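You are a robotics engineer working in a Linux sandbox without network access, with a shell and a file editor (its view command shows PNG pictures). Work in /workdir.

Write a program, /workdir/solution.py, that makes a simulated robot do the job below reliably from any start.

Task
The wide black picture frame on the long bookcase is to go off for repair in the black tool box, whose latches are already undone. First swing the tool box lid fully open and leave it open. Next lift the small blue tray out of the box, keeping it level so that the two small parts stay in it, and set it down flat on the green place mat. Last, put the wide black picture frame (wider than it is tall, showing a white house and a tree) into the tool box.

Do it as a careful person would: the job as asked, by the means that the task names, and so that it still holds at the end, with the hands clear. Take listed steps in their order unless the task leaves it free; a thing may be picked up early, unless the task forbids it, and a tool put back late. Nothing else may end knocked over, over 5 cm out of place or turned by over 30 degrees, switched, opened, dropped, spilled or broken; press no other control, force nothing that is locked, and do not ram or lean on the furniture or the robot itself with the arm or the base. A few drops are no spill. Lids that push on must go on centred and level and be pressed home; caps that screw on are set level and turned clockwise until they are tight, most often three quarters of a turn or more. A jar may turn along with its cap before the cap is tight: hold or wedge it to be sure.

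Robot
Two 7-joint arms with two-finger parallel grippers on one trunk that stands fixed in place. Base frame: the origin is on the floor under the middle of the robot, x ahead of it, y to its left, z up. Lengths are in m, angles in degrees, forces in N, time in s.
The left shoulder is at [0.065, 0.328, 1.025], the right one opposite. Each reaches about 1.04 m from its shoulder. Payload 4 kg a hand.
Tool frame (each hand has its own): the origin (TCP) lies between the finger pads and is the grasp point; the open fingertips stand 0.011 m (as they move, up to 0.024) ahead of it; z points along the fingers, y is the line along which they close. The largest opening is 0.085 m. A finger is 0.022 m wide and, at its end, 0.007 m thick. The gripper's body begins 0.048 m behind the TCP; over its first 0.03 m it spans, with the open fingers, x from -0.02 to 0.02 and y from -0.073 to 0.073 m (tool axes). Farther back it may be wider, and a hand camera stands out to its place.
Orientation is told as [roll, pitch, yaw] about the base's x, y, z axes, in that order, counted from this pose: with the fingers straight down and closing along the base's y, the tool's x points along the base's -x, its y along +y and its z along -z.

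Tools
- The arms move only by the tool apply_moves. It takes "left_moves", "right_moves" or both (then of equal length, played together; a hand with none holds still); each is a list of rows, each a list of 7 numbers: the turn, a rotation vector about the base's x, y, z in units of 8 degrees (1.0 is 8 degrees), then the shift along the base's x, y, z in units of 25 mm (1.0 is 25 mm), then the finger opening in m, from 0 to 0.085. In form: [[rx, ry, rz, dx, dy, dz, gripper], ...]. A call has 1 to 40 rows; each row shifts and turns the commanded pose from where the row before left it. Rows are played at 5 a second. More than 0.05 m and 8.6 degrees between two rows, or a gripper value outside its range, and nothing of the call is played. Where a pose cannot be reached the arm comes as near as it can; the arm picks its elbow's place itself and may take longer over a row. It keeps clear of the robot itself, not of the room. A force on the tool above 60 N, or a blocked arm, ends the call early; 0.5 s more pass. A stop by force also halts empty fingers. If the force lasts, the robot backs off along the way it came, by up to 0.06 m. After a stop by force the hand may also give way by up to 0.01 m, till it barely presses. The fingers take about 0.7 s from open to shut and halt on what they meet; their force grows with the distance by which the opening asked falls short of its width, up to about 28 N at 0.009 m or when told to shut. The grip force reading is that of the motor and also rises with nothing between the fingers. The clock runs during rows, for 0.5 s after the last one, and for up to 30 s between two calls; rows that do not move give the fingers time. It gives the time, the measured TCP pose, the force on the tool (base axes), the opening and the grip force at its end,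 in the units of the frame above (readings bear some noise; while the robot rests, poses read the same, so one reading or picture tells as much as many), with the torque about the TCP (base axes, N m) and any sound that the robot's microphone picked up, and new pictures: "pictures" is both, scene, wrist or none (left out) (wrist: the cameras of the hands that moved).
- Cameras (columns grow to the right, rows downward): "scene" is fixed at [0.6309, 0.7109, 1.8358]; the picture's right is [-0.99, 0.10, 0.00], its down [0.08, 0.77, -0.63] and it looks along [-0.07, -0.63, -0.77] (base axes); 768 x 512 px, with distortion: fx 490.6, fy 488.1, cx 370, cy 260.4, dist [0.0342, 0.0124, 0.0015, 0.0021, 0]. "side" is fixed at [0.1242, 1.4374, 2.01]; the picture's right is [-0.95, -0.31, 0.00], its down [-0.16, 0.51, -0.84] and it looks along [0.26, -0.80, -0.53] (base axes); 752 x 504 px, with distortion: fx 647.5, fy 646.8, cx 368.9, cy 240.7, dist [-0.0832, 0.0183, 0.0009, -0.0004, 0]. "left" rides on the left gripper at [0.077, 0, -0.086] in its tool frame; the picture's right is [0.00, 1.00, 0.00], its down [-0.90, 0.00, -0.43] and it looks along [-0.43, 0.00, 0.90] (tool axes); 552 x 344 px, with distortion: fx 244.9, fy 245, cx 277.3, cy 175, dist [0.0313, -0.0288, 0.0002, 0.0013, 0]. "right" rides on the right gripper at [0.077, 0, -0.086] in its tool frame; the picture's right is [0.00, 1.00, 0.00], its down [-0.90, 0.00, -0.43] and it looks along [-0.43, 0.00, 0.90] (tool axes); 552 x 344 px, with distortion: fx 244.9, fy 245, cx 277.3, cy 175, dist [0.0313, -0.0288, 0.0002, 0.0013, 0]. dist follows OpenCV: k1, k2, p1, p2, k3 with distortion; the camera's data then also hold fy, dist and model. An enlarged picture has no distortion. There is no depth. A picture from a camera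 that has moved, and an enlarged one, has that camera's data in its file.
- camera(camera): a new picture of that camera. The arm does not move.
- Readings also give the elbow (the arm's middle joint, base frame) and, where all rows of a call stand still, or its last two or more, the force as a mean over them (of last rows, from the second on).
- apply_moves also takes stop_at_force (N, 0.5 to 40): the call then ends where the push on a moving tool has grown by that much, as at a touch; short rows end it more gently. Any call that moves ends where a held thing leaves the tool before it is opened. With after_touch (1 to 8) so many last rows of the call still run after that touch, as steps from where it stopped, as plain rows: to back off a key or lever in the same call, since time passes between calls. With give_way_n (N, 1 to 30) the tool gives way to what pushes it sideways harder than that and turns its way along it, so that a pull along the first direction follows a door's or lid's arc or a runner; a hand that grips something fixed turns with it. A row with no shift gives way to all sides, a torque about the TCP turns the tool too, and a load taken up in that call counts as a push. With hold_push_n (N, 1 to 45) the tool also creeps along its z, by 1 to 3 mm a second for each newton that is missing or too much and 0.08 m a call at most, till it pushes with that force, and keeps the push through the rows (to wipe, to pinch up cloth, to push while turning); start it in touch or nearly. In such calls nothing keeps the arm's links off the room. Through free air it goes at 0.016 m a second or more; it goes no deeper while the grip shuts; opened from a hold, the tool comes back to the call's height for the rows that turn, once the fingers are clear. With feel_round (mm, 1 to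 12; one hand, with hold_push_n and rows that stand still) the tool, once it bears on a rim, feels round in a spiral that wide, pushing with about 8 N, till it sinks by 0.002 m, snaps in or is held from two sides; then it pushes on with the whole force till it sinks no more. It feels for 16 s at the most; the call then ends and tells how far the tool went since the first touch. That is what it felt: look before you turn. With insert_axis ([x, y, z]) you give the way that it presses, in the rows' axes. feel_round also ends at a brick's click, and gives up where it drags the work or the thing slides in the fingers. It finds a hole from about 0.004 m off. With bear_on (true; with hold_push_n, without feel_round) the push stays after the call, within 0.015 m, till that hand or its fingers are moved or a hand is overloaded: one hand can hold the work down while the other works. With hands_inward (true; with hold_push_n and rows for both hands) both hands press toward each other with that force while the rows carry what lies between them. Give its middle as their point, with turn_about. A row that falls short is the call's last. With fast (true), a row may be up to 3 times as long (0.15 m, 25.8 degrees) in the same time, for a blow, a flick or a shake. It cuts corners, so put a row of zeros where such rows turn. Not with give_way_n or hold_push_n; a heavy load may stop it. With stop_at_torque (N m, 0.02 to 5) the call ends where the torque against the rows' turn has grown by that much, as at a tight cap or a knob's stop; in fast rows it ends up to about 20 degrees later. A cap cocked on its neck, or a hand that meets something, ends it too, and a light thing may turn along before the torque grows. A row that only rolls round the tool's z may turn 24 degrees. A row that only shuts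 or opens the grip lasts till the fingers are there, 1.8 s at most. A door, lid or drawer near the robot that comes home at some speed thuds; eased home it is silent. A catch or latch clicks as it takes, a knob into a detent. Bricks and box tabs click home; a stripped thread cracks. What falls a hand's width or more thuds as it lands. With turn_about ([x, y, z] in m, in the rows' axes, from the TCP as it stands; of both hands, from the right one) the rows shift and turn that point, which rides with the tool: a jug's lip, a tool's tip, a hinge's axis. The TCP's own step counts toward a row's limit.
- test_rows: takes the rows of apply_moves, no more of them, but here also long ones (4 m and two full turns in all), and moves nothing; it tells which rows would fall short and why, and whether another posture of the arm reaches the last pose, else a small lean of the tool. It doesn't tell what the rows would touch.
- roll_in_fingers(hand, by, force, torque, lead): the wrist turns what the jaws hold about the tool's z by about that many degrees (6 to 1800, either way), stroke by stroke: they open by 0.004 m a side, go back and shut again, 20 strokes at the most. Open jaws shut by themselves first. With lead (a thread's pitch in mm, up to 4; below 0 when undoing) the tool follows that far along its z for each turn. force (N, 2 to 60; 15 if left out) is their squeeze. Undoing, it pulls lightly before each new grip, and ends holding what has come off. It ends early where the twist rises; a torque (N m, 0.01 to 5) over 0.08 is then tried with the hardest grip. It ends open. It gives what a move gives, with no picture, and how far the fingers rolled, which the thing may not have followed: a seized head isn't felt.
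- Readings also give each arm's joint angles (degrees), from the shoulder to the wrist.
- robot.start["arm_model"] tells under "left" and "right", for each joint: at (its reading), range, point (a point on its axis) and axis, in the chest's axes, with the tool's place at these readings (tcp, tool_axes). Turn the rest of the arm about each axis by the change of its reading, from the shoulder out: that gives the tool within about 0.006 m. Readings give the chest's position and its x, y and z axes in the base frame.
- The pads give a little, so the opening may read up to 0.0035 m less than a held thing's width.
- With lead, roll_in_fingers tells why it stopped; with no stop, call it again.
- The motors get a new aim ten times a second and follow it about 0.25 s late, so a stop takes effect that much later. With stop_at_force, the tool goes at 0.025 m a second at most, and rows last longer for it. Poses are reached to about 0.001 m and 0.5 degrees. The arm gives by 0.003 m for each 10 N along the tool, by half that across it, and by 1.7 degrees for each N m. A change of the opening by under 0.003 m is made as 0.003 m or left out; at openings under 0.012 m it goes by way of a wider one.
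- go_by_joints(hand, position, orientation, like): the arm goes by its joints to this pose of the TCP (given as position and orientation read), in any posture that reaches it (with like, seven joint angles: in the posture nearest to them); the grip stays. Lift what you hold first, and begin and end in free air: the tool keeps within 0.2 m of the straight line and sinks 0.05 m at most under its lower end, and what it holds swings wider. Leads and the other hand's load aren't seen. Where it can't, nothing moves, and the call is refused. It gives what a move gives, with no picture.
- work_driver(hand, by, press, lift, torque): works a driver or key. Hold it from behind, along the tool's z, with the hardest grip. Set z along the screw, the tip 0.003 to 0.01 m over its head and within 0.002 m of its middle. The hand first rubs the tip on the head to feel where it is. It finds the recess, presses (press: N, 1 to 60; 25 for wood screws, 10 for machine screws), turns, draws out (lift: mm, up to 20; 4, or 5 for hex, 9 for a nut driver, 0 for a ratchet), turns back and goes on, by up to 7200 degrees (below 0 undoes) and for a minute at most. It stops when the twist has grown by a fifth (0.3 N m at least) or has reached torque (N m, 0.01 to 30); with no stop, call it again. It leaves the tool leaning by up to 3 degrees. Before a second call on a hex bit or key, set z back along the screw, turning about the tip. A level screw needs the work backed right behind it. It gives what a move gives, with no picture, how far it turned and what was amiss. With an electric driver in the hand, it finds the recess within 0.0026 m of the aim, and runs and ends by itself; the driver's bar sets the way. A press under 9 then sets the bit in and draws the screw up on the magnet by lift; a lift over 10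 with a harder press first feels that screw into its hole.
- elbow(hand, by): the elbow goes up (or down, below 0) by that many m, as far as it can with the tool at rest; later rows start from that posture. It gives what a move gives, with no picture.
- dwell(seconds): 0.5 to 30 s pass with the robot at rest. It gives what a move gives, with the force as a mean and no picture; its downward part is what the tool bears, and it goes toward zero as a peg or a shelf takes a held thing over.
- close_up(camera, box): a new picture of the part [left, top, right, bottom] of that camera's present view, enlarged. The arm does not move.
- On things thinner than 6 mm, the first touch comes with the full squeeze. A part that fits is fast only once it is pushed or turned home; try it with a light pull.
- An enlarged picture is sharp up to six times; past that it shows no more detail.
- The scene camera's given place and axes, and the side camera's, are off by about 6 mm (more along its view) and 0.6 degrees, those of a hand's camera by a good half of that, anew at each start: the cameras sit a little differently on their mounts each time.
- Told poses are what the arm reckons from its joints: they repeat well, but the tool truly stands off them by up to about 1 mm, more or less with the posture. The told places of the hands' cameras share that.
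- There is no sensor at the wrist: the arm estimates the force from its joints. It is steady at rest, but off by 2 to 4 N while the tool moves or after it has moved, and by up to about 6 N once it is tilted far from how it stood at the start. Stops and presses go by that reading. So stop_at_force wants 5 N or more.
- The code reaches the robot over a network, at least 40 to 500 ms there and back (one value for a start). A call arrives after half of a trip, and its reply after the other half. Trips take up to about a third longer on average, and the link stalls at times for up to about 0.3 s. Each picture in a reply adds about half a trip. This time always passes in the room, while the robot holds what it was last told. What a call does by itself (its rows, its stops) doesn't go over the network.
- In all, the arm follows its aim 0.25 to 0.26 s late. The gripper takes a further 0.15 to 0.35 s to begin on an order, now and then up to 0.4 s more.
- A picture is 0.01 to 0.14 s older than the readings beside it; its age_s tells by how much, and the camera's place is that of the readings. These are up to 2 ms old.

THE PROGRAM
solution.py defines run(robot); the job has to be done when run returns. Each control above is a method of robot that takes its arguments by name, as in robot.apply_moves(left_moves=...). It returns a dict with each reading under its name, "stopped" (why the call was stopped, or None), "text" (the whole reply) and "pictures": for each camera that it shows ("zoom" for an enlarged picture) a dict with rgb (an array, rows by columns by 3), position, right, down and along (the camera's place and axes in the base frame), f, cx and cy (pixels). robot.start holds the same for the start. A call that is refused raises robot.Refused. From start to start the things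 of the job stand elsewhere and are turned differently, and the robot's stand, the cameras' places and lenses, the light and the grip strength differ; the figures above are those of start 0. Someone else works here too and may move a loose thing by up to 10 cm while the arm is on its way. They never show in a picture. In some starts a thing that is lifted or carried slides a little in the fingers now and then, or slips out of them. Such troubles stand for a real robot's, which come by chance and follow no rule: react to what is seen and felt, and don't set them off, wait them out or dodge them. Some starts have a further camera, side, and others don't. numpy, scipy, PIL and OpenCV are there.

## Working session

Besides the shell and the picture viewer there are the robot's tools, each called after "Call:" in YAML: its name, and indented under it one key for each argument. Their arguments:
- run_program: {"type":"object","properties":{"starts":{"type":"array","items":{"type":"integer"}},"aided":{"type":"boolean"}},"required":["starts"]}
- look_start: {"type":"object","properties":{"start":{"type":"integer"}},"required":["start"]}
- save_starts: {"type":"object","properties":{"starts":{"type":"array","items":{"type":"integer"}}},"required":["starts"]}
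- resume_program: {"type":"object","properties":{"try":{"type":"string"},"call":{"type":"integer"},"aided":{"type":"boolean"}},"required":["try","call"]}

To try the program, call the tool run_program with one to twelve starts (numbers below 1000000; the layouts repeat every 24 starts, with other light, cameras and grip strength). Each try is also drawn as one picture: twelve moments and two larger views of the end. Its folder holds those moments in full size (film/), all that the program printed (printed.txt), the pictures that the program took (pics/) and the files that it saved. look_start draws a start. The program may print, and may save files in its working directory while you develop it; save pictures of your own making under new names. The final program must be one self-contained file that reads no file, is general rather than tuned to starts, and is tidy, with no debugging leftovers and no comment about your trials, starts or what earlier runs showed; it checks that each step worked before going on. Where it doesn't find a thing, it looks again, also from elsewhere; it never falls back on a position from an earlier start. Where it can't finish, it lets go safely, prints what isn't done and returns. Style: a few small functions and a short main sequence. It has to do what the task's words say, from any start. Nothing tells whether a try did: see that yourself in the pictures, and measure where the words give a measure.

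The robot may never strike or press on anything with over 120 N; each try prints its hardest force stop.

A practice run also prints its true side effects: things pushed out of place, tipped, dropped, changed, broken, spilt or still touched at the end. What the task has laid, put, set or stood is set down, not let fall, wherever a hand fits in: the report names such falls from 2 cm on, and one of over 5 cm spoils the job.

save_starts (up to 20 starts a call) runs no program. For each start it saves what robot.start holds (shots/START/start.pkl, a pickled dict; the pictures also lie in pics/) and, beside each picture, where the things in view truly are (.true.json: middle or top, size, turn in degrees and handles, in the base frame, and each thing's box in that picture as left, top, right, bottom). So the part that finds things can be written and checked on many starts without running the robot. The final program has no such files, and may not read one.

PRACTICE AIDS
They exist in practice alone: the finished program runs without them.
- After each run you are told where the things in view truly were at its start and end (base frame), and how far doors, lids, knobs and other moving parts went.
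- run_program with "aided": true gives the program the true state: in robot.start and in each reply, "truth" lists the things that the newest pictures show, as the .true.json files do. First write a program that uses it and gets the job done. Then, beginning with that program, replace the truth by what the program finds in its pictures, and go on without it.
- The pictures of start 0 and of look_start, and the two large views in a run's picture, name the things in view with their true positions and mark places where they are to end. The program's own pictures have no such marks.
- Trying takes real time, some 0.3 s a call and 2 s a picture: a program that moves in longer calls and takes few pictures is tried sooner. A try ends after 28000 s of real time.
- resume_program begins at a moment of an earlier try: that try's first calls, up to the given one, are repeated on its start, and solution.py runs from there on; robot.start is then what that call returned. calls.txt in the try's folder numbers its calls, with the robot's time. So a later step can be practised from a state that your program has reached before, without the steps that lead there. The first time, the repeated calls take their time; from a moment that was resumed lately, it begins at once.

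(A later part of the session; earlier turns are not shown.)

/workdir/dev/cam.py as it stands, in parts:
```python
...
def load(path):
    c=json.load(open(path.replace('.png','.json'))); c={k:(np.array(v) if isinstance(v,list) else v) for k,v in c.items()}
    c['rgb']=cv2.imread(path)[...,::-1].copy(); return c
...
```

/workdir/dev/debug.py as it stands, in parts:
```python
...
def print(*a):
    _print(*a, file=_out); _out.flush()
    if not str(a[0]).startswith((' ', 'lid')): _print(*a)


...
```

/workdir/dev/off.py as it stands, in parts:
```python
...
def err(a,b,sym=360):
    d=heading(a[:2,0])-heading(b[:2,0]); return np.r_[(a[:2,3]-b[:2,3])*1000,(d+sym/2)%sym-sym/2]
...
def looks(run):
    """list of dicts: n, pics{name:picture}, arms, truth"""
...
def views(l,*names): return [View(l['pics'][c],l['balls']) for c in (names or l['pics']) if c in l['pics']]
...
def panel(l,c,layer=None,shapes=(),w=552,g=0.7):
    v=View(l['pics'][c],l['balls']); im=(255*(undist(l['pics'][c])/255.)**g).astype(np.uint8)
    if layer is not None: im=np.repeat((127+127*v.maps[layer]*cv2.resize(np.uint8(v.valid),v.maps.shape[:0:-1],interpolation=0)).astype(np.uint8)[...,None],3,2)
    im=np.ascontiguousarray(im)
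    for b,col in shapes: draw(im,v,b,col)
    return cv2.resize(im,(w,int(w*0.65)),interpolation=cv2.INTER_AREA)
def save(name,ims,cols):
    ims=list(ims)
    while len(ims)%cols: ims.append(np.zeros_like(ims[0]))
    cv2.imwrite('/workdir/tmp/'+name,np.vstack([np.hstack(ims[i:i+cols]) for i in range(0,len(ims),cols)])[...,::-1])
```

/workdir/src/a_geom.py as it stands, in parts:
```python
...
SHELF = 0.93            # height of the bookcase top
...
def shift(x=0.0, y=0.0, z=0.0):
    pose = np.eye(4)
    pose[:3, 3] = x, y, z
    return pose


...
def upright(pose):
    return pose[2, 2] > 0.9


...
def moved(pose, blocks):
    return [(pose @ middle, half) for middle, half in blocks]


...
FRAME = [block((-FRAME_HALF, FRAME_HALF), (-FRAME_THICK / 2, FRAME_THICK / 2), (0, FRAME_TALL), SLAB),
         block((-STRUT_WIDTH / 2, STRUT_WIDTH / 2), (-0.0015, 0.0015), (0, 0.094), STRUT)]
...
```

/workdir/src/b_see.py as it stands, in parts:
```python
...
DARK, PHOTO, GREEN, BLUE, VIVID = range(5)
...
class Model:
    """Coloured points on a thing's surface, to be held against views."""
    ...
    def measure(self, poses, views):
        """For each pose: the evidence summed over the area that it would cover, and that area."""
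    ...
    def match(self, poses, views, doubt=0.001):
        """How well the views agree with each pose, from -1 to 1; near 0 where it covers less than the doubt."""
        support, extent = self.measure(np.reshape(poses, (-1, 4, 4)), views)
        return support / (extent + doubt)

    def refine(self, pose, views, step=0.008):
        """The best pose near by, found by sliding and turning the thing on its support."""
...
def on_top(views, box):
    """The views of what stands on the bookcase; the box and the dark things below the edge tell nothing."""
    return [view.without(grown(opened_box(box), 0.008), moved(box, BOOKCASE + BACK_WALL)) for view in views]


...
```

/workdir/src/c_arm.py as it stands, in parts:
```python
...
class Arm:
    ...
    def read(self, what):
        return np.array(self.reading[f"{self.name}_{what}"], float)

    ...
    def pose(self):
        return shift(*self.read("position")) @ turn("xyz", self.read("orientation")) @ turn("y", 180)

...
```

```bash
cd /workdir && grep -n "" runs/022_start103/log.txt | sed -n '/frame at/,$p' | cut -c1-230 | head -60
```

```text
80: * frame at [ 547. -388.  930.] yaw 102.5 ERR [4.3 0.8 0.  0.5] match 0.77 13.3s
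81:  #101 r t190 n2 p[ 412.4 -373.6 1260.2] o[  0  52 173] F[0. 2. 1.] op85.1 q[ -3 -28   2 108   2  48  -1]   
82:  #103 r t195 n14 p[ 541.5 -434.9 1128.3] o[-14 -29 109] F[-0.2  1.4 -0.9] op55.2 q[-23  32  15  58 -36 106 -43]   
83:  #104 look [('tool box ', [0.797, 0.01, 1.153], 100.0), ('label dis', [0.629, 0.336, 0.943], 0), ('picture f', [0.543, -0.389, 1.002], 0)]
84: * confirm frame at [ 546. -419.  930.] yaw 104.8 ERR [  3.4 -30.4   0.    2.8] match -0.14 moved 31 mm 2 deg
85:stow_frame: the frame is not where it was
86:  #108 r t200 n6 p[ 537.7 -463.9 1174.1] o[-14 -29 110] F[-0.1  1.  -0.9] op55.2 q[-27  34  14  44 -39 116 -47]   
87:  #109 r t204 n13 p[ 402.5 -426.1 1261.1] o[  0  52 164] F[-0.7  0.5  0.5] op55.2 q[ -8 -28   4 108   6  49  -6]   
88:  #110 r t205 n1 p[ 402.5 -426.3 1260.2] o[  0  52 165] F[-0.6  1.   0.4] op85.1 q[ -8 -28   4 108   6  48  -5]   
89:  #111 r t206 n0 p[ 415.  -331.4 1260.2] o[   0   52 -180] F[-0.9  1.2  1.8] op85.1 q[  0 -28   0 108   0  48   0]   
90:  #112 look [('tool box ', [0.797, 0.01, 1.153], 100.0), ('label dis', [0.629, 0.336, 0.943], 0), ('picture f', [0.543, -0.389, 1.002], 0)]
91: * lid 102.0 100.0
92: * frame at [ 548. -388.  930.] yaw 102.5 ERR [4.7 1.3 0.  0.5] match 0.77 13.5s
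93:  #120 r t226 n2 p[ 411.9 -373.  1260. ] o[  0  52 174] F[-0.5  2.5  0.9] op85.1 q[ -3 -28   2 108   2  48  -1]   
94:  #122 r t231 n14 p[ 540.7 -434.9 1129.8] o[-13 -30 109] F[-0.2 -0.6 -1.5] op55.2 q[-23  32  14  58 -37 106 -44]   
95:  #123 look [('tool box ', [0.797, 0.01, 1.153], 100.0), ('label dis', [0.629, 0.336, 0.943], 0), ('picture f', [0.543, -0.389, 1.002], 0)]
96: * confirm frame at [ 549. -399.  930.] yaw 101.6 ERR [  5.6 -10.3   0.   -0.4] match -0.15 moved 12 mm 1 deg
97:stow_frame: the frame is not where it was
98:  #127 r t236 n6 p[ 536.9 -463.7 1176. ] o[-13 -29 109] F[ 1.   0.5 -2.7] op55.2 q[-27  34  14  44 -39 116 -48]   
99:  #128 r t240 n13 p[ 402.8 -427.  1261.3] o[  0  52 165] F[0.1 0.6 1.5] op55.2 q[ -8 -28   4 108   6  48  -5]   
100:  #129 r t241 n1 p[ 402.6 -426.8 1260.3] o[  0  52 165] F[0.2 0.7 1.4] op85.1 q[ -8 -28   4 108   6  48  -5]   
101:  #130 r t242 n0 p[ 414.6 -331.6 1259.9] o[   0   52 -180] F[0.  1.2 0.7] op85.1 q[  0 -28   0 108   0  48   1]   
102:  #131 look [('tool box ', [0.797, 0.01, 1.153], 100.0), ('label dis', [0.629, 0.336, 0.943], 0), ('picture f', [0.543, -0.389, 1.002], 0)]
103: * lid 102.0 100.0
104: * frame at [ 547. -388.  930.] yaw 102.0 ERR [4.1 0.9 0.  0. ] match 0.76 13.7s
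105:  #139 r t262 n2 p[ 412.4 -373.4 1260. ] o[ -1  52 173] F[0.2 1.7 0.9] op85.1 q[ -4 -28   2 108   2  48  -2]   
106:  #141 r t266 n14 p[ 539.9 -434.7 1130. ] o[-14 -29 109] F[-0.7  0.7 -0.8] op55.2 q[-23  31  15  58 -37 106 -44]   
107:  #142 look [('tool box ', [0.797, 0.01, 1.153], 100.0), ('label dis', [0.629, 0.336, 0.943], 0), ('picture f', [0.543, -0.389, 1.002], 0)]
108: * confirm frame at [ 549. -393.  930.] yaw 100.1 ERR [ 5.9 -3.6  0.  -1.9] match -0.11 moved 5 mm 2 deg
109:stow_frame: the frame is not where it was
110:  #146 r t271 n6 p[ 535.7 -463.7 1175.8] o[-14 -29 109] F[ 1.1  1.  -0.5] op55.2 q[-27  34  15  45 -39 116 -47]   
111:  #147 r t275 n13 p[ 402.2 -426.9 1260.8] o[  0  52 165] F[0.8 0.3 2. ] op55.2 q[ -8 -28   4 108   5  48  -4]   
112:  #148 r t276 n1 p[ 402.2 -427.  1260.8] o[  0  52 165] F[0.9 0.4 2. ] op85.1 q[ -8 -28   4 108   5  48  -4]   
113:  #149 r t277 n0 p[ 415.1 -331.2 1260. ] o[  0  52 180] F[-0.1  0.9  0.9] op85.1 q[  1 -28   0 108   1  48   0]   
114:  #150 look [('tool box ', [0.797, 0.01, 1.153], 100.0), ('label dis', [0.629, 0.336, 0.943], 0), ('picture f', [0.543, -0.389, 1.002], 0)]
115: * lid 100.0 100.0
116: * frame at [ 548. -388.  930.] yaw 102.2 ERR [4.5 1.3 0.  0.2] match 0.76 12.7s
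117:  #158 r t296 n2 p[ 412.  -372.5 1260. ] o[  0  52 174] F[-0.1  2.3  1.3] op85.1 q[ -3 -28   2 108   2  48  -2]   
118:  #160 r t301 n14 p[ 540.8 -436.5 1130.8] o[-14 -29 110] F[ 0.5  1.7 -0.4] op55.2 q[-23  32  16  58 -38 106 -43]   
119:  #161 look [('tool box ', [0.797, 0.01, 1.153], 100.0), ('label dis', [0.629, 0.336, 0.943], 0), ('picture f', [0.543, -0.389, 1.002], 0)]
120: * confirm frame at [ 549. -391.  930.] yaw 99.7 ERR [ 6.3 -2.1  0.  -2.3] match -0.13 moved 4 mm 3 deg
121:stow_frame: the frame is not where it was
122:  #165 r t306 n6 p[ 537.5 -464.7 1176.3] o[-14 -29 109] F[ 0.1 -0.4 -2.6] op55.2 q[-27  34  16  44 -40 117 -47]   
123:  #166 r t310 n13 p[ 402.  -427.1 1260. ] o[  0  52 165] F[1.9 0.5 1.8] op55.2 q[ -7 -28   4 108   6  48  -6]   
124:  #167 r t311 n1 p[ 402.1 -427.4 1259.9] o[  0  52 165] F[1.9 0.4 1.8] op85.1 q[ -7 -28   4 108   6  49  -6]   
125:  #168 r t313 n0 p[ 415.3 -331.6 1259.7] o[   0   52 -180] F[-0.6  0.4  1.7] op85.1 q[  0 -28   1 108   0  48   0]   
126:  #169 look [('tool box ', [0.797, 0.01, 1.153], 100.0), ('label dis', [0.629, 0.336, 0.943], 0), ('picture f', [0.543, -0.389, 1.002], 0)]
127: * lid 100.0 100.0
128: * frame at [ 547. -388.  930.] yaw 102.5 ERR [4.  1.3 0.  0.5] match 0.77 14.3s
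129:  #177 r t333 n2 p[ 411.8 -372.6 1260.4] o[  0  52 174] F[-1.1  1.6 -0.4] op85.1 q[ -3 -28   2 108   2  48  -1]   
130:  #179 r t338 n14 p[ 540.9 -435.5 1129.2] o[-14 -29 109] F[ 0.4  2.3 -0.2] op55.2 q[-23  31  15  58 -37 106 -43]   
131:  #180 look [('tool box ', [0.797, 0.01, 1.153], 100.0), ('label dis', [0.629, 0.336, 0.943], 0), ('picture f', [0.543, -0.389, 1.002], 0)]
132: * confirm frame at [ 543. -408.  930.] yaw 103.2 ERR [ -0.2 -19.4   0.    1.2] match -0.16 moved 21 mm 1 deg
133:stow_frame: the frame is not where it was
134:  #184 r t343 n6 p[ 537.3 -464.9 1174.6] o[-14 -29 109] F[ 1.1  0.3 -0.8] op55.2 q[-27  34  15  44 -39 116 -47]   
135:  #185 r t346 n13 p[ 401.6 -426.5 1260.9] o[  0  52 165] F[0.1 1.6 0.8] op55.2 q[ -8 -28   4 108   6  49  -5]   
136:  #186 r t348 n1 p[ 401.6 -426.6 1260.9] o[  0  52 165] F[0.  1.8 1.2] op85.1 q[ -8 -28   4 108   6  49  -5]   
137:  #187 r t350 n0 p[ 414.9 -331.4 1260.1] o[  0  52 180] F[-0.6  1.2  0.7] op85.1 q[  0 -28   0 108   0  48   0]   
138:Not done: put the frame in the box
```

```bash
cd /workdir && grep -n "" runs/022_start112/log.txt | sed -n '/frame at/,$p' | cut -c1-230 | head -70; cat dev/off.py
```

```text
74: * frame at [ 808. -285.  930.] yaw 114.0 ERR [ 4.   6.5  0.  -8. ] match 0.87 13.7s
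75:  #96 r t165 n1 p[ 413.8 -309.1 1260. ] o[   0   52 -176] F[-1.2  1.9 -2.7] op85.1 q[  2 -28   0 108  -1  48   1]   
76:  #98 r t170 n10 p[ 761.1 -236.4 1121.2] o[-27  42  95] F[-2.6  1.1 -2.1] op55.2 q[  11   50  -46   46   82   92 -114]   
77:  #99 look [('tool box ', [0.847, 0.009, 1.153], 100.0), ('label dis', [0.677, 0.328, 0.943], 0), ('picture f', [0.804, -0.291, 1.002], 0)]
78: * confirm frame at [ 804. -292.  930.] yaw 120.1 ERR [ 0.1 -1.2  0.  -1.9] match 0.95 moved 9 mm 6 deg
79:  #104 r t174 n1 p[ 751.6 -249.1 1121.8] o[-27  42 102] F[-2.3  2.2 -1.3] op55.2 q[   4   44  -49   58   80   85 -114]   
80:  #105 r t178 n8 p[ 802.3 -293.6 1060.7] o[-27  42 101] F[-2.1  1.8 -0.7] op55.2 q[   0   51  -46   57   83   78 -114] {'stop_at_force': 12.0}  
81:  #106 look [('tool box ', [0.847, 0.009, 1.153], 100.0), ('label dis', [0.677, 0.328, 0.943], 0), ('picture f', [0.804, -0.291, 1.002], 0)]
82: * confirm frame at [ 817. -286.  930.] yaw 110.5 ERR [ 13.2   5.    0.  -11.5] match 0.78 moved 14 mm 10 deg
83:stow_frame: the frame is not where it was
84:  #107 r t180 n6 p[ 770.7 -265.5 1106.9] o[-27  42 102] F[-1.2  0.3 -3.2] op55.2 q[   3   47  -48   56   81   84 -112]   
85:  #108 r t184 n10 p[ 412.4 -298.2 1260.7] o[   0   52 -175] F[-1.7  1.8 -1. ] op55.2 q[  4 -28   0 108  -1  48   2]   
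86:  #109 r t185 n1 p[ 412.6 -298.6 1260.8] o[   0   52 -175] F[-1.7  1.9 -1.4] op85.1 q[  4 -28   0 108  -1  48   2]   
87:  #110 r t186 n0 p[ 415.3 -331.8 1260.1] o[  0  52 180] F[-1.8  2.4 -0.7] op85.1 q[  1 -28   1 108   0  48   0]   
88:  #111 look [('tool box ', [0.847, 0.009, 1.153], 100.0), ('label dis', [0.677, 0.328, 0.943], 0), ('picture f', [0.804, -0.291, 1.002], 0)]
89: * lid 98.0 100.0
90: * frame at [ 810. -286.  930.] yaw 116.0 ERR [ 5.5  4.5  0.  -6. ] match 0.87 14.3s
91:  #119 r t204 n1 p[ 413.  -309.7 1260. ] o[   0   52 -177] F[-2.4  0.9 -1.9] op85.1 q[  3 -28   0 108  -1  48   1]   
92:  #121 r t209 n10 p[ 759.7 -240.9 1122. ] o[-27  42  97] F[-1.1  1.5 -1.2] op55.2 q[  10   47  -43   49   78   88 -113]   
93:  #122 look [('tool box ', [0.847, 0.009, 1.153], 100.0), ('label dis', [0.677, 0.328, 0.943], 0), ('picture f', [0.804, -0.291, 1.002], 0)]
94: * confirm frame at [ 806. -294.  930.] yaw 119.7 ERR [ 2.  -3.4  0.  -2.2] match 0.93 moved 9 mm 4 deg
95:  #127 r t214 n1 p[ 754.2 -249.6 1119.5] o[-28  42 100] F[-0.8  1.3 -0.3] op55.2 q[   6   44  -44   57   77   84 -114]   
96:  #128 r t218 n8 p[ 804.3 -295.5 1061.2] o[-27  42 101] F[-0.9  1.6 -0.1] op55.2 q[   1   50  -43   56   80   76 -113] {'stop_at_force': 12.0}  
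97:  #129 look [('tool box ', [0.847, 0.009, 1.153], 100.0), ('label dis', [0.677, 0.328, 0.943], 0), ('picture f', [0.804, -0.291, 1.002], 0)]
98: * confirm frame at [ 817. -286.  930.] yaw 111.1 ERR [ 13.3   5.    0.  -10.9] match 0.79 moved 14 mm 9 deg
99:  #130 r t221 n10 p[ 788.2 -305.  1064.6] o[-27  42 101] F[ 0.2  1.6 -2. ] op55.2 q[  -1   48  -43   61   80   75 -115]   
100:  #131 r t223 n3 p[ 788.3 -304.8 1066.5] o[-27  42 101] F[0.4 0.6 1.1] op12.9 q[  -1   48  -43   60   80   76 -115] {'pictures': 'wrist'}  
101:      held [('picture f', [9.0, 8.0, -62.0], 7)]
102:  #132 r t230 n33 p[ 683.   -51.8 1215.9] o[ -17   44 -131] F[-1.8  1.2 -0.9] op0.0 q[-12  56 -99  38  46  83  16] {'pictures': 'wrist'} stopped in row 33 (right hand): the held thing left the tool; the comm [('heard', 'thud')
103:      held []
104:  #133 r t236 n11 p[ 683.1  -51.6 1095.9] o[ -17   44 -131] F[-0.6  2.  -0.3] op0.0 q[-21  65 -97  61  48  66  12] {'stop_at_force': 5.0, 'pictures': 'wrist'}  
105:      held [('picture f', [-15.0, 25.0, -146.0], 102)]
106:  #134 r t240 n20 p[ 683.1  -51.9 1058.3] o[ -17   44 -131] F[-0.7  1.5  0. ] op0.0 q[-23  68 -96  67  51  62  11] {'stop_at_force': 5.0, 'pictures': 'wrist'}  
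107:      held [('picture f', [-15.0, 25.0, -108.0], 102)]
108:  #135 r t242 n3 p[ 683.   -51.9 1058.4] o[ -17   44 -131] F[-1.7  1.1 -0.6] op54.9 q[-23  68 -96  67  51  62  11]   
109:stow_frame: the frame slipped out
110:  #136 r t244 n6 p[ 670.3  -89.5 1107. ] o[ -17   44 -131] F[-1.1  2.1 -1.7] op54.9 q[ -27   64 -100   65   48   68   12]   
111:  #137 r t247 n9 p[ 390.1 -200.6 1261. ] o[   0   52 -159] F[-1.4  1.6 -1.1] op54.9 q[ -94   34 -156  107   48   64  -44]   
112:  #138 r t249 n1 p[ 390.  -200.7 1260.1] o[   0   52 -159] F[-1.7  1.4 -0.4] op84.8 q[ -94   34 -156  107   48   64  -44]   
113:  #139 r t256 n0 p[ 414.5 -331.5 1260.1] o[   0   52 -180] F[-2.4  2.2 -1.8] op84.8 q[  0 -28   0 108   0  48   1]   
114:  #140 look [('tool box ', [0.847, 0.009, 1.153], 100.0), ('label dis', [0.677, 0.328, 0.943], 0), ('picture f', [0.668, -0.027, 0.95], 102)]
115: * lid 100.0 100.0
116: * frame at [ 853. -123.  961.] yaw 122.0 ERR [ 127.4  -99.7    0.  -152. ] match -0.22 20.5s
117:  #148 l t281 n5 p[ 375.9  147.7 1259.5] o[  0  52 150] F[0.9 2.5 0.1] op84.8 q[ 18 -27  -4 108 -10  48  10]   
118:  #149 r t283 n5 p[ 366.5 -512.7 1259.9] o[  0  52 150] F[ 0.   1.3 -1.7] op84.8 q[-18 -28   6 108   9  48  -9]   
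119:  #150 look [('tool box ', [0.847, 0.009, 1.153], 100.0), ('label dis', [0.677, 0.328, 0.943], 0), ('picture f', [0.668, -0.027, 0.95], 102)]
120: * frame at [673. 719. 930.] yaw 72.5 ERR [-53.2 741.7 -31.3 158.5] match -0.07 18.3s
121:  #154 l t302 n1 p[ 376.   148.2 1259.8] o[  0  52 150] F[ 1.   3.2 -0.2] op84.8 q[ 18 -27  -4 108 -10  48  10]   
122:  #155 l t304 n0 p[ 425.   328.3 1260.4] o[   0   52 -180] F[0.2 0.3 2.7] op84.8 q[  0 -27   0 107   0  48   0]   
123:  #156 r t305 n1 p[ 366.5 -511.8 1259.6] o[  0  52 150] F[ 0.   1.  -1.6] op84.8 q[-18 -28   5 108  10  48  -9]   
124:  #157 r t306 n0 p[ 415.  -331.3 1260.5] o[   0   52 -180] F[-2.4  1.2 -1. ] op84.8 q[  0 -28   0 108   0  48   0]   
125:  #158 l t308 n5 p[ 376.   508.8 1259.9] o[   0   52 -151] F[-0.3 -0.9  3.6] op84.8 q[-18 -27   5 108  10  48 -10]   
126:  #159 r t310 n5 p[ 365.9 -151.8 1260. ] o[   0   52 -150] F[-2.4  1.3 -1.2] op84.8 q[ 18 -28  -4 108 -10  49  10]   
127:  #160 look [('tool box ', [0.847, 0.009, 1.153], 100.0), ('label dis', [0.677, 0.328, 0.943], 0), ('picture f', [0.668, -0.027, 0.95], 102)]
128: * frame at [ 760. -701.  930.] yaw -71.5 ERR [  34.2 -677.6  -31.3   14.5] match -0.05 14.4s
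129:stow_frame: the frame was not found
130:  #164 l t326 n1 p[ 376.   508.2 1260.3] o[  -1   52 -151] F[-0.4  0.1  3.3] op84.8 q[-18 -27   4 108  10  48 -10]   
131:  #165 l t327 n0 p[ 425.2  327.6 1260.3] o[   0   52 -180] F[ 1.2  1.5 -0.2] op84.8 q[  0 -27   0 108   0  47   0]   
132:  #166 r t328 n1 p[ 366.  -152.2 1259.9] o[   0   52 -150] F[-2.4  1.8 -1.1] op84.8 q[ 18 -28  -4 108 -10  49  10]   
133:  #167 r t330 n0 p[ 414.6 -332.6 1260. ] o[  0  52 180] F[-0.7  2.9 -1.5] op84.8 q[  0 -28   1 108   0  48   1]   
134:  #168 look [('tool box ', [0.847, 0.009, 1.153], 100.0), ('label dis', [0.677, 0.328, 0.943], 0), ('picture f', [0.668, -0.027, 0.95], 102)]
135: * lid 100.0 100.0
136: * frame at [ 854. -127.  961.] yaw 123.5 ERR [ 128.2 -104.5    0.  -150.5] match -0.17 17.0s
137:  #176 l t352 n5 p[ 376.7  148.7 1259.5] o[  0  52 150] F[-1.9  1.6  2.9] op84.8 q[ 18 -27  -4 107 -10  48  10]   
138:  #177 r t354 n5 p[ 367.2 -510.6 1260.2] o[  0  52 150] F[-2.9  1.1  0.3] op84.8 q[-18 -28   5 108  10  48  -9]   
139:  #178 look [('tool box ', [0.847, 0.009, 1.153], 100.0), ('label dis', [0.677, 0.328, 0.943], 0), ('picture f', [0.668, -0.027, 0.95], 102)]
140: * frame at [673. 719. 930.] yaw 72.5 ERR [-53.2 741.7 -31.3 158.5] match -0.07 17.9s
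141:  #182 l t373 n1 p[ 376.7  148.8 1259.5] o[  0  52 150] F[-0.7  0.8  3.3] op84.8 q[ 18 -27  -4 107 -10  48  10]   
142:  #183 l t375 n0 p[ 424.6  328.  1260. ] o[   0   52 -180] F[-0.5  1.5  0.8] op84.8 q[  0 -27   0 108   0  47   0]   
143:  #184 r t377 n1 p[ 367.3 -510.5 1260. ] o[  0  52 150] F[-2.4  1.1  0. ] op84.8 q[-18 -28   5 108  10  48  -9]   
"""offline harness: load logs, rebuild views"""
import sys,pickle,time,glob,os
exec(''.join(open(f).read() for f in sorted(glob.glob('/workdir/src/[a-e]_*.py'))))
np.set_printoptions(suppress=True,precision=1,linewidth=220)
def true_poses(things,o=None):
    o={} if o is None else o
    for t in things or []:
        if t['name']=='tool box lid':
            a=heading(t['axis'])-90; o['box']=placed(t['pivot'][0],t['pivot'][1],a)@shift(-0.106); o['lid']=t['now']
        if t['name']=='cork place mat': o['mat']=placed(*t['centre'][:2],t['yaw']+90)
        if t['name']=='label dish': o['tray']=placed(*t['centre'][:2],t['yaw']+90,t['foot_top_z'][0]); o['tray_t']=t
        if t['name']=='picture frame' and abs(t['size'][0]-0.172)<.002: o['frame']=placed(*t['centre'][:2],t['yaw'],t['foot_top_z'][0]) if t['tilt']<60 else placed(*t['centre'][:2],t['yaw'])@shift(0,-0.01)@FACE_DOWN; o['frame_t']=t
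    return o
def err(a,b,sym=360):
    d=heading(a[:2,0])-heading(b[:2,0]); return np.r_[(a[:2,3]-b[:2,3])*1000,(d+sym/2)%sym-sym/2]
class Fake:
    def __init__(s,st): s.start=st
def looks(run):
    """list of dicts: n, pics{name:picture}, arms, truth"""
    L=pickle.load(open(f'{run}/log.pkl','rb')); arms=[Arm(Fake(L[0][2]),h) for h in HANDS]; T=true_poses(L[0][2].get('truth')); out=[]; prev=None
    for n,(name,k,r) in enumerate(L):
        true_poses(r.get('truth'),T)
        if 'left_position' in r:
            for a in arms: a.reading=r
        if name=='camera':
            if prev!='camera' or k['camera'] in out[-1]['pics']: out.append(dict(n=n,pics={},arms=[copy.copy(a) for a in arms],balls=np.vstack([a.balls() for a in arms])))
            out[-1]['pics'].update(r['pictures']); out[-1]['T']=dict(T)
        prev=name
    return out
def views(l,*names): return [View(l['pics'][c],l['balls']) for c in (names or l['pics']) if c in l['pics']]
def undist(p):
    K=np.array([[p['f'],0,p['cx']],[0,p.get('fy',p['f']),p['cy']],[0,0,1.]]); return cv2.undistort(p['rgb'],K,np.array(p.get('dist',np.zeros(5)),float))
def draw(im,v,blocks,col):
    for b in blocks:
        c=apply(inverse(v.pose),corners([b]))
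        px=c[:,:2]/np.maximum(c[:,2:],0.005)*v.lens[[0,1],[0,1]]+v.lens[:2,2]
        for i in range(8):
            for j in (1,2,4):
                if not i&j and c[i,2]>0.02 and c[i|j,2]>0.02: cv2.line(im,tuple((px[i]*16).round().astype(int).tolist()),tuple((px[i|j]*16).round().astype(int).tolist()),col,1,cv2.LINE_AA,4)
def panel(l,c,layer=None,shapes=(),w=552,g=0.7):
    v=View(l['pics'][c],l['balls']); im=(255*(undist(l['pics'][c])/255.)**g).astype(np.uint8)
    if layer is not None: im=np.repeat((127+127*v.maps[layer]*cv2.resize(np.uint8(v.valid),v.maps.shape[:0:-1],interpolation=0)).astype(np.uint8)[...,None],3,2)
    im=np.ascontiguousarray(im)
    for b,col in shapes: draw(im,v,b,col)
    return cv2.resize(im,(w,int(w*0.65)),interpolation=cv2.INTER_AREA)
def save(name,ims,cols):
    ims=list(ims)
    while len(ims)%cols: ims.append(np.zeros_like(ims[0]))
    cv2.imwrite('/workdir/tmp/'+name,np.vstack([np.hstack(ims[i:i+cols]) for i in range(0,len(ims),cols)])[...,::-1])
```

```bash
cd /workdir && cat > tmp/k1.py <<'E'
exec(open('/workdir/dev/off.py').read())
ls=[l for l in looks('/workdir/runs/022_start103') if l['n']==104][0]
T=ls['T']; ims=[]
sh=[(moved(T['frame'],FRAME),(255,0,0))]
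M=Model(FRAME,frame_colours,5000)
for c in ls['pics']:
    v=on_top(views(ls,c),T['box'])
    print(c,M.measure(T['frame'][None],v),M.match(T['frame'],v))
    ims+= [panel(ls,c,None,sh),panel(ls,c,DARK,sh)]
save('k1.png',ims,2)
E
python3 tmp/k1.py
```

```text
scene (array([-0.]), array([0.])) [-0.1]
right (array([-0.]), array([0.1])) [-0.3]
left (array([0.]), array([0.])) [0.]
side (array([0.]), array([0.])) [0.2]
```

View /workdir/tmp/k1.png

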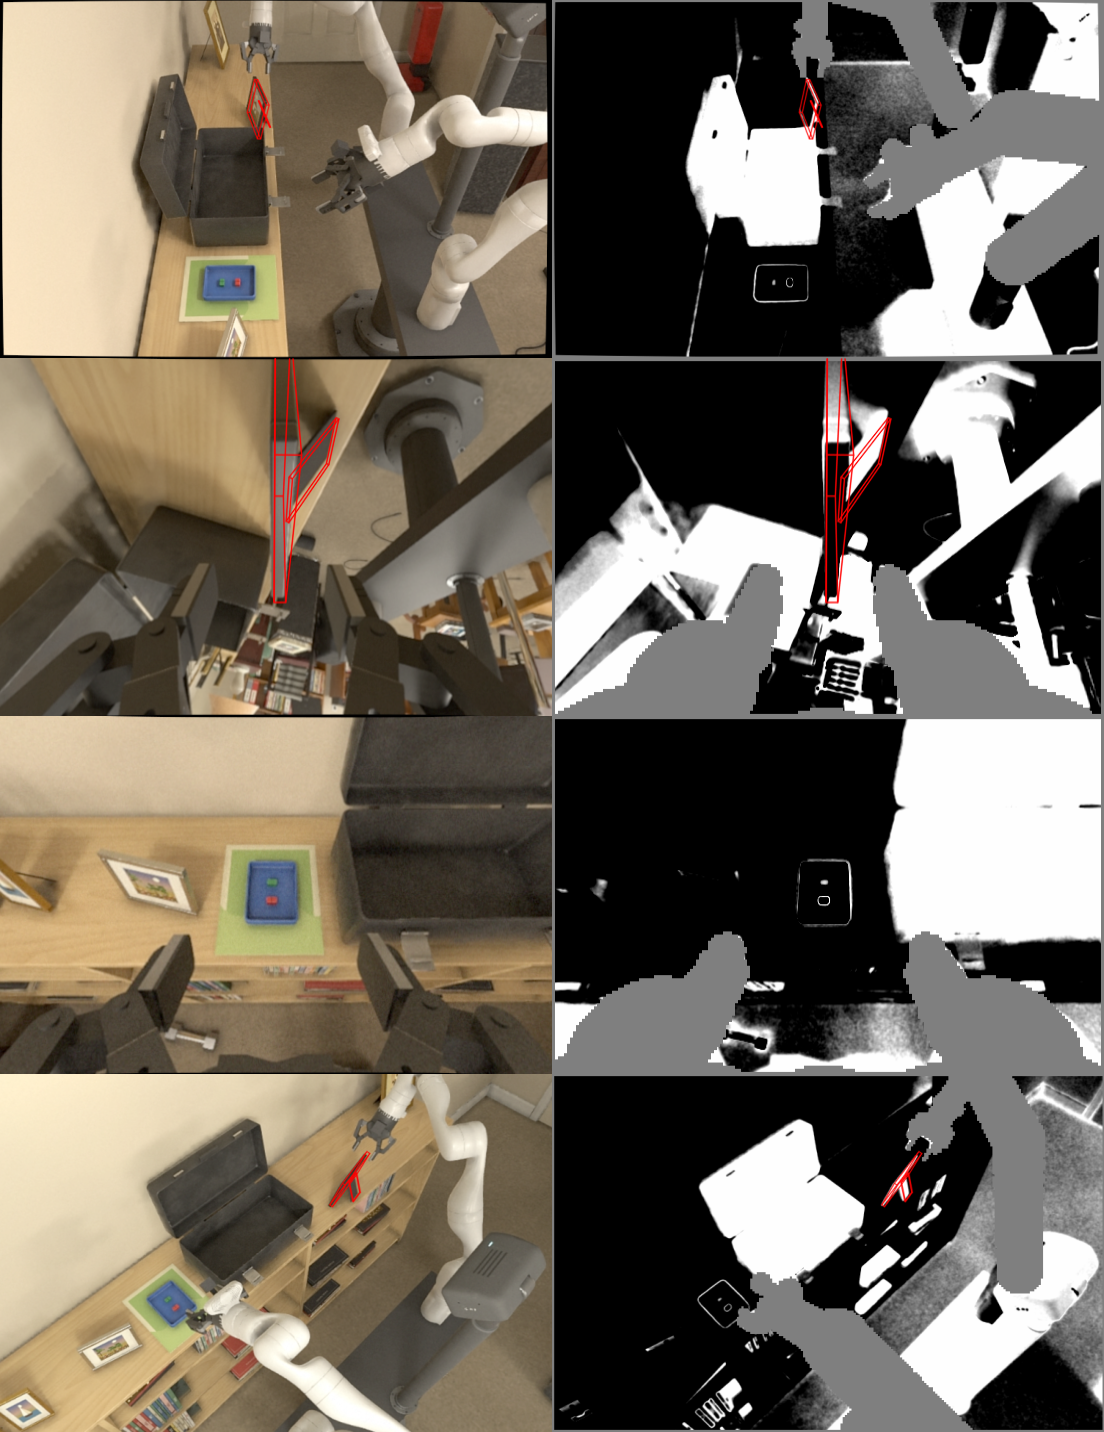

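```bash
cd /workdir && ls runs | tr '\n' ' ' && cat > tmp/k2.py <<'E'
exec(open('/workdir/dev/off.py').read())
M=Model(FRAME,frame_colours,5000)
out=[]
for run in sorted(glob.glob('/workdir/runs/0[12]*_start*')):
    if not os.path.exists(run+'/log.pkl'): continue
    try: L=looks(run)
    except Exception as e: print(run,e); continue
    for l in L:
        T=l['T']
        if 'frame' not in T or not upright(T['frame']) or 'box' not in T or abs(T['frame'][2,3]-SHELF)>0.002 or T['frame_t']['tilt']>3: continue
        for a in l['arms']:
            d=np.linalg.norm(a.pose[:3,3]-(T['frame']@shift(z=0.13))[:3,3])
            if d<0.15 and a.name in l['pics']:
                out.append(dict(run=run,n=l['n'],T=T,pics=l['pics'],balls=l['balls'],arm=a.name,d=d))
print(len(out)); pickle.dump(out,open('/workdir/tmp/k2.pkl','wb'))
E
python3 tmp/k2.py; ls -la tmp/k2.pkl
```

```text
003_start20 004_start0 005_start0 006_start8 007_start24 008_start0 009_start0 010_start0 011_start1 011_start2 011_start3 011_start4 011_start5 011_start6 012_start1 012_start11 012_start20 012_start9 013_start10 013_start12 013_start13 013_start14 013_start15 013_start16 013_start17 013_start18 013_start19 013_start21 013_start7 013_start9 014_start17 014_start20 014_start22 014_start23 015_start17 016_start17 017_start17 018_start9 019_start9 020_start1 021_start9 022_start101 022_start103 022_start104 022_start105 022_start107 022_start108 022_start110 022_start112 022_start116 022_start119 022_start98 022_start99 /workdir/runs/015_start17 2
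78
-rw-r--r-- 1 agent agent 174845554 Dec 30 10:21 tmp/k2.pkl
```

```bash
cd /workdir && cat > tmp/k3.py <<'E'
exec(open('/workdir/dev/off.py').read())
M=Model(FRAME,frame_colours,5000)
D=pickle.load(open('/workdir/tmp/k2.pkl','rb'))
ims=[];seen=set()
for l in D:
    T=l['T']; v=on_top(views(l,l['arm']),T['box']); va=on_top(views(l),T['box'])
    s=M.refine(T['frame'],va,0.0075)
    s1=M.refine(T['frame'],v,0.00375)
    print(l['run'][-12:],l['n'],'%.3f'%l['d'],'true %.2f all %.2f'%(M.match(T['frame'],v)[0],M.match(s,va)[0]),err(s,T['frame']),'own %.2f'%M.match(s1,v)[0],err(s1,T['frame']))
    if l['d']>0.06 and l['run'] not in seen:
        seen.add(l['run']); ims.append(panel(l,l['arm'],None,[],w=300,g=1))
save('k3.png',ims[:36],6)
E
python3 tmp/k3.py
```

```text
s/010_start0 82 0.066 true 0.95 all 0.96 [-0.5 -1.   0.2] own 0.98 [-0.5 -1.   0.2]
s/010_start0 89 0.009 true 0.94 all 0.98 [-0.9 -0.9 -0.5] own 0.98 [-0.9 -0.9 -0.5]
s/012_start1 72 0.062 true 0.45 all 0.80 [-6.6 -4.7  0. ] own 0.90 [-3.8  3.7  0. ]
s/012_start1 79 0.012 true 0.54 all 0.86 [-3.3  2.4 -0.2] own 0.86 [-3.3  2.4 -0.2]
/012_start11 71 0.067 true 0.96 all 0.92 [0. 0. 0.] own 0.96 [0. 0. 0.]
/012_start11 78 0.010 true 0.97 all 0.97 [0. 0. 0.] own 0.97 [0. 0. 0.]
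/012_start20 72 0.065 true 0.73 all 0.78 [-2.8  1.9  0. ] own 0.78 [-2.8  1.9  0. ]
/012_start20 79 0.005 true 0.69 all 0.83 [ 1.   2.7 -0.9] own 0.83 [ 1.   2.7 -0.9]
/013_start10 80 0.066 true 0.83 all 0.87 [-0.9 -1.9  0. ] own 0.94 [-1.4 -1.4  0.2]
/013_start10 87 0.009 true 0.82 all 0.97 [-1.9 -0.9  0. ] own 0.97 [-1.9 -0.9  0. ]
/013_start12 77 0.065 true 0.93 all 0.93 [ 2.8 -3.2 -0.5] own 0.94 [ 2.8 -3.2 -0.5]
/013_start12 84 0.011 true 0.92 all 0.86 [ 6.9 -2.  -3.3] own 0.92 [ 4.2 -2.2 -1.2]
/013_start13 74 0.067 true 0.99 all 0.96 [ 0.4 -0.4 -0.5] own 0.99 [-0.4 -0.5  0.2]
/013_start13 81 0.010 true 0.99 all 0.99 [ 0.9  0.  -0.5] own 0.99 [ 0.9  0.  -0.5]
/013_start14 80 0.067 true 0.93 all 0.89 [-1.4  0.   0.5] own 0.95 [-1.4  0.   0.5]
/013_start14 87 0.009 true 0.93 all 0.96 [-0.9  0.   0.7] own 0.96 [-0.9  0.   0.7]
/013_start15 77 0.066 true 0.94 all 0.88 [0. 0. 0.] own 0.94 [0. 0. 0.]
/013_start15 84 0.009 true 0.94 all 0.94 [ 0.5 -0.5  0.2] own 0.94 [ 0.5 -0.5  0.2]
/013_start16 83 0.073 true 0.74 all 0.95 [ 1.3  6.2 -1.2] own 0.96 [ 1.3  6.2 -1.2]
/013_start16 90 0.009 true 0.81 all 0.97 [ 1.8  3.8 -0.7] own 0.97 [ 1.8  3.8 -0.7]
/013_start17 130 0.073 true 0.75 all 0.74 [-0.9  1.9  0. ] own 0.80 [-0.9  1.9  0. ]
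/013_start17 137 0.011 true 0.83 all 0.87 [-0.   1.  -0.5] own 0.87 [-0.   1.  -0.5]
/013_start18 75 0.065 true 0.72 all 0.85 [ 5.2 -2.4 -0.2] own 0.87 [ 5.2 -2.4 -0.2]
/013_start18 82 0.010 true 0.76 all 0.92 [ 4.7 -1.4  0. ] own 0.92 [ 4.7 -1.4  0. ]
/013_start19 92 0.070 true 0.48 all 0.88 [0.9 5.2 0.5] own 0.93 [0.9 5.2 0.5]
/013_start19 99 0.012 true 0.49 all 0.97 [0.4 4.7 0.2] own 0.97 [0.4 4.7 0.2]
/013_start21 74 0.069 true 0.87 all 0.92 [ 1.4 -0.   0.2] own 0.95 [ 1.4 -0.   0.2]
/013_start21 81 0.009 true 0.92 all 0.97 [0.9 0.5 0. ] own 0.97 [0.9 0.5 0. ]
s/013_start7 80 0.069 true -0.25 all 0.10 [-44.5   4.2  13.1] own -0.12 [-2.4  0.5 -0.7]
s/013_start7 86 0.147 true 0.11 all 0.38 [-0.1 -3.9 -2.6] own 0.32 [-0.1  0.4 -3.8]
s/013_start7 92 0.068 true -0.13 all -0.04 [ 1.8  9.9 -4.7] own 0.01 [-3.8 -4.2  0. ]
s/013_start7 108 0.069 true -0.27 all -0.05 [ -7.4 -30.4   3.5] own -0.07 [ -9.3 -14.    3.5]
s/013_start7 114 0.146 true 0.31 all 0.74 [-4.7  3.9 -0.9] own 0.83 [-4.7  3.9 -0.9]
s/013_start7 120 0.068 true -0.22 all -0.07 [-14.5 -13.1  -0.2] own -0.10 [-3.8  0.   0. ]
s/013_start7 126 0.136 true 0.43 all 0.48 [-0.5  8.2 -2.1] own 0.49 [-0.5  8.2 -2.1]
s/013_start7 132 0.066 true -0.05 all 0.51 [-7.4  3.4  2.8] own 0.54 [-7.4  3.4  2.8]
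s/013_start7 139 0.011 true 0.48 all 0.73 [-0.5 -3.9 -3. ] own 0.73 [-0.5 -3.9 -3. ]
s/013_start9 74 0.066 true 0.50 all 0.70 [-3.3 -9.3 -0.2] own 0.71 [-3.3 -9.3 -0.2]
s/013_start9 81 0.013 true 0.62 all 0.71 [  2.8 -17.5  -7. ] own 0.71 [  2.8 -17.5  -7. ]
s/013_start9 99 0.066 true 0.68 all 0.89 [4.2 6.  0.5] own 0.91 [4.2 6.  0.5]
s/013_start9 106 0.008 true 0.76 all 0.93 [4.7 5.6 0.5] own 0.93 [4.7 5.6 0.5]
/014_start17 96 0.093 true 0.69 all 0.67 [-0.5  2.4 -0.2] own 0.74 [-0.5  2.4 -0.2]
/014_start17 103 0.003 true 0.81 all 0.85 [0.  0.9 0. ] own 0.85 [0.  0.9 0. ]
/014_start20 96 0.081 true 0.82 all 0.83 [-0.9  0.5  0. ] own 0.84 [-2.3  2.3 -0.2]
/014_start20 103 0.008 true 0.69 all 0.83 [ 5.7 -2.9 -0.5] own 0.89 [-0.9  3.7 -0.2]
/014_start22 92 0.091 true 0.56 all 0.86 [0.4 4.2 0.5] own 0.90 [-0.5  4.7  0.7]
/014_start22 99 0.006 true 0.55 all 0.95 [0.4 4.2 0.9] own 0.95 [0.4 4.2 0.9]
022_start101 99 0.093 true 0.52 all 0.81 [ 2.9 -3.2  0.7] own 0.89 [ 2.9 -3.2  0.7]
022_start101 106 0.006 true 0.45 all 0.89 [ 2.9 -4.6  0.9] own 0.89 [ 2.9 -4.6  0.9]
022_start103 104 0.082 true -0.30 all -0.19 [ 7.4  0.9 -3.8] own -0.19 [  5.6 -11.2  -0.7]
022_start103 123 0.084 true -0.28 all -0.16 [ 7.4  3.2 -3.5] own -0.15 [ 6.5 -3.5 -2.3]
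022_start103 142 0.084 true -0.27 all -0.11 [ 7.4  1.8 -3.3] own -0.13 [ 6.5 -4.5 -1.4]
022_start103 161 0.085 true -0.30 all -0.13 [ 6.5 -3.  -2.3] own -0.14 [ 6.5 -3.  -2.3]
022_start103 180 0.083 true -0.30 all -0.14 [ 6.5 -1.6 -2.1] own -0.15 [ 6.5 -5.4 -1.9]
022_start104 139 0.111 true 0.66 all 0.83 [-4.7 -0.4 -0.5] own 0.89 [-4.7 -0.4 -0.5]
022_start104 146 0.028 true 0.64 all 0.97 [-5.2 -0.4 -0.5] own 0.97 [-5.2 -0.4 -0.5]
022_start105 104 0.087 true 0.73 all 0.83 [-0.5 -5.2  0.7] own 0.85 [-0.5 -5.2  0.7]
022_start105 111 0.008 true 0.85 all 0.90 [-0.  -5.6 -0.5] own 0.90 [-0.  -5.6 -0.5]
022_start107 104 0.091 true 0.93 all 0.94 [ 0.4  1.4 -0.7] own 0.98 [ 0.4  1.4 -0.7]
022_start107 111 0.001 true 0.98 all 0.99 [-0.1  1.9 -1.2] own 0.99 [-0.1  1.9 -1.2]
022_start108 104 0.087 true 0.83 all 0.92 [-2.4  0.1 -0.7] own 0.95 [-2.4  0.1 -0.7]
022_start108 111 0.005 true 0.89 all 0.82 [ 5.5 -3.2 -5.2] own 0.93 [ 0.9 -2.6 -1.9]
022_start110 101 0.095 true 0.91 all 0.90 [-2.4 -0.  -0.2] own 0.93 [-2.4 -0.  -0.2]
022_start110 108 0.004 true 0.92 all 0.96 [-5.7 -0.  -0.2] own 0.96 [-5.7 -0.  -0.2]
022_start110 128 0.096 true 0.91 all 0.89 [-4.7  0.   0. ] own 0.92 [-4.7  0.   0. ]
022_start110 135 0.004 true 0.90 all 0.96 [-4.2 -0.5  0. ] own 0.96 [-4.2 -0.5  0. ]
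022_start112 99 0.093 true 0.94 all 0.93 [-0.1  0.7 -2.3] own 0.93 [-0.1  0.7 -2.3]
022_start112 106 0.003 true 0.96 all 0.78 [ 14.4   3.  -11.2] own 0.78 [ 14.4   3.  -11.2]
022_start112 122 0.091 true 0.93 all 0.93 [ 0.3 -0.2 -2.6] own 0.96 [ 1.3 -3.1 -1.9]
022_start112 129 0.005 true 0.97 all 0.76 [ 15.7   8.  -14.1] own 0.76 [ 15.7   8.  -14.1]
022_start116 101 0.086 true 0.81 all 0.88 [ 1.9 -0.5 -0.2] own 0.88 [ 1.9 -0.5 -0.2]
022_start116 108 0.007 true 0.82 all 0.92 [0.  1.4 0. ] own 0.92 [0.  1.4 0. ]
022_start119 101 0.096 true 0.79 all 0.82 [ 0.   2.3 -0.5] own 0.87 [ 0.   2.3 -0.5]
022_start119 108 0.003 true 0.87 all 0.93 [-0.9  3.6 -1.2] own 0.93 [-0.9  3.6 -1.2]
/022_start98 99 0.087 true 0.51 all 0.88 [0.4 4.7 0.2] own 0.94 [1.9 4.2 0.2]
/022_start98 106 0.009 true 0.46 all 0.98 [2.3 4.2 0. ] own 0.98 [2.3 4.2 0. ]
/022_start99 135 0.093 true 0.75 all 0.83 [ 1.8  1.  -0.5] own 0.88 [ 1.8  1.  -0.5]
/022_start99 142 0.002 true 0.81 all 0.92 [ 2.8  1.  -0.5] own 0.92 [ 2.8  1.  -0.5]
```

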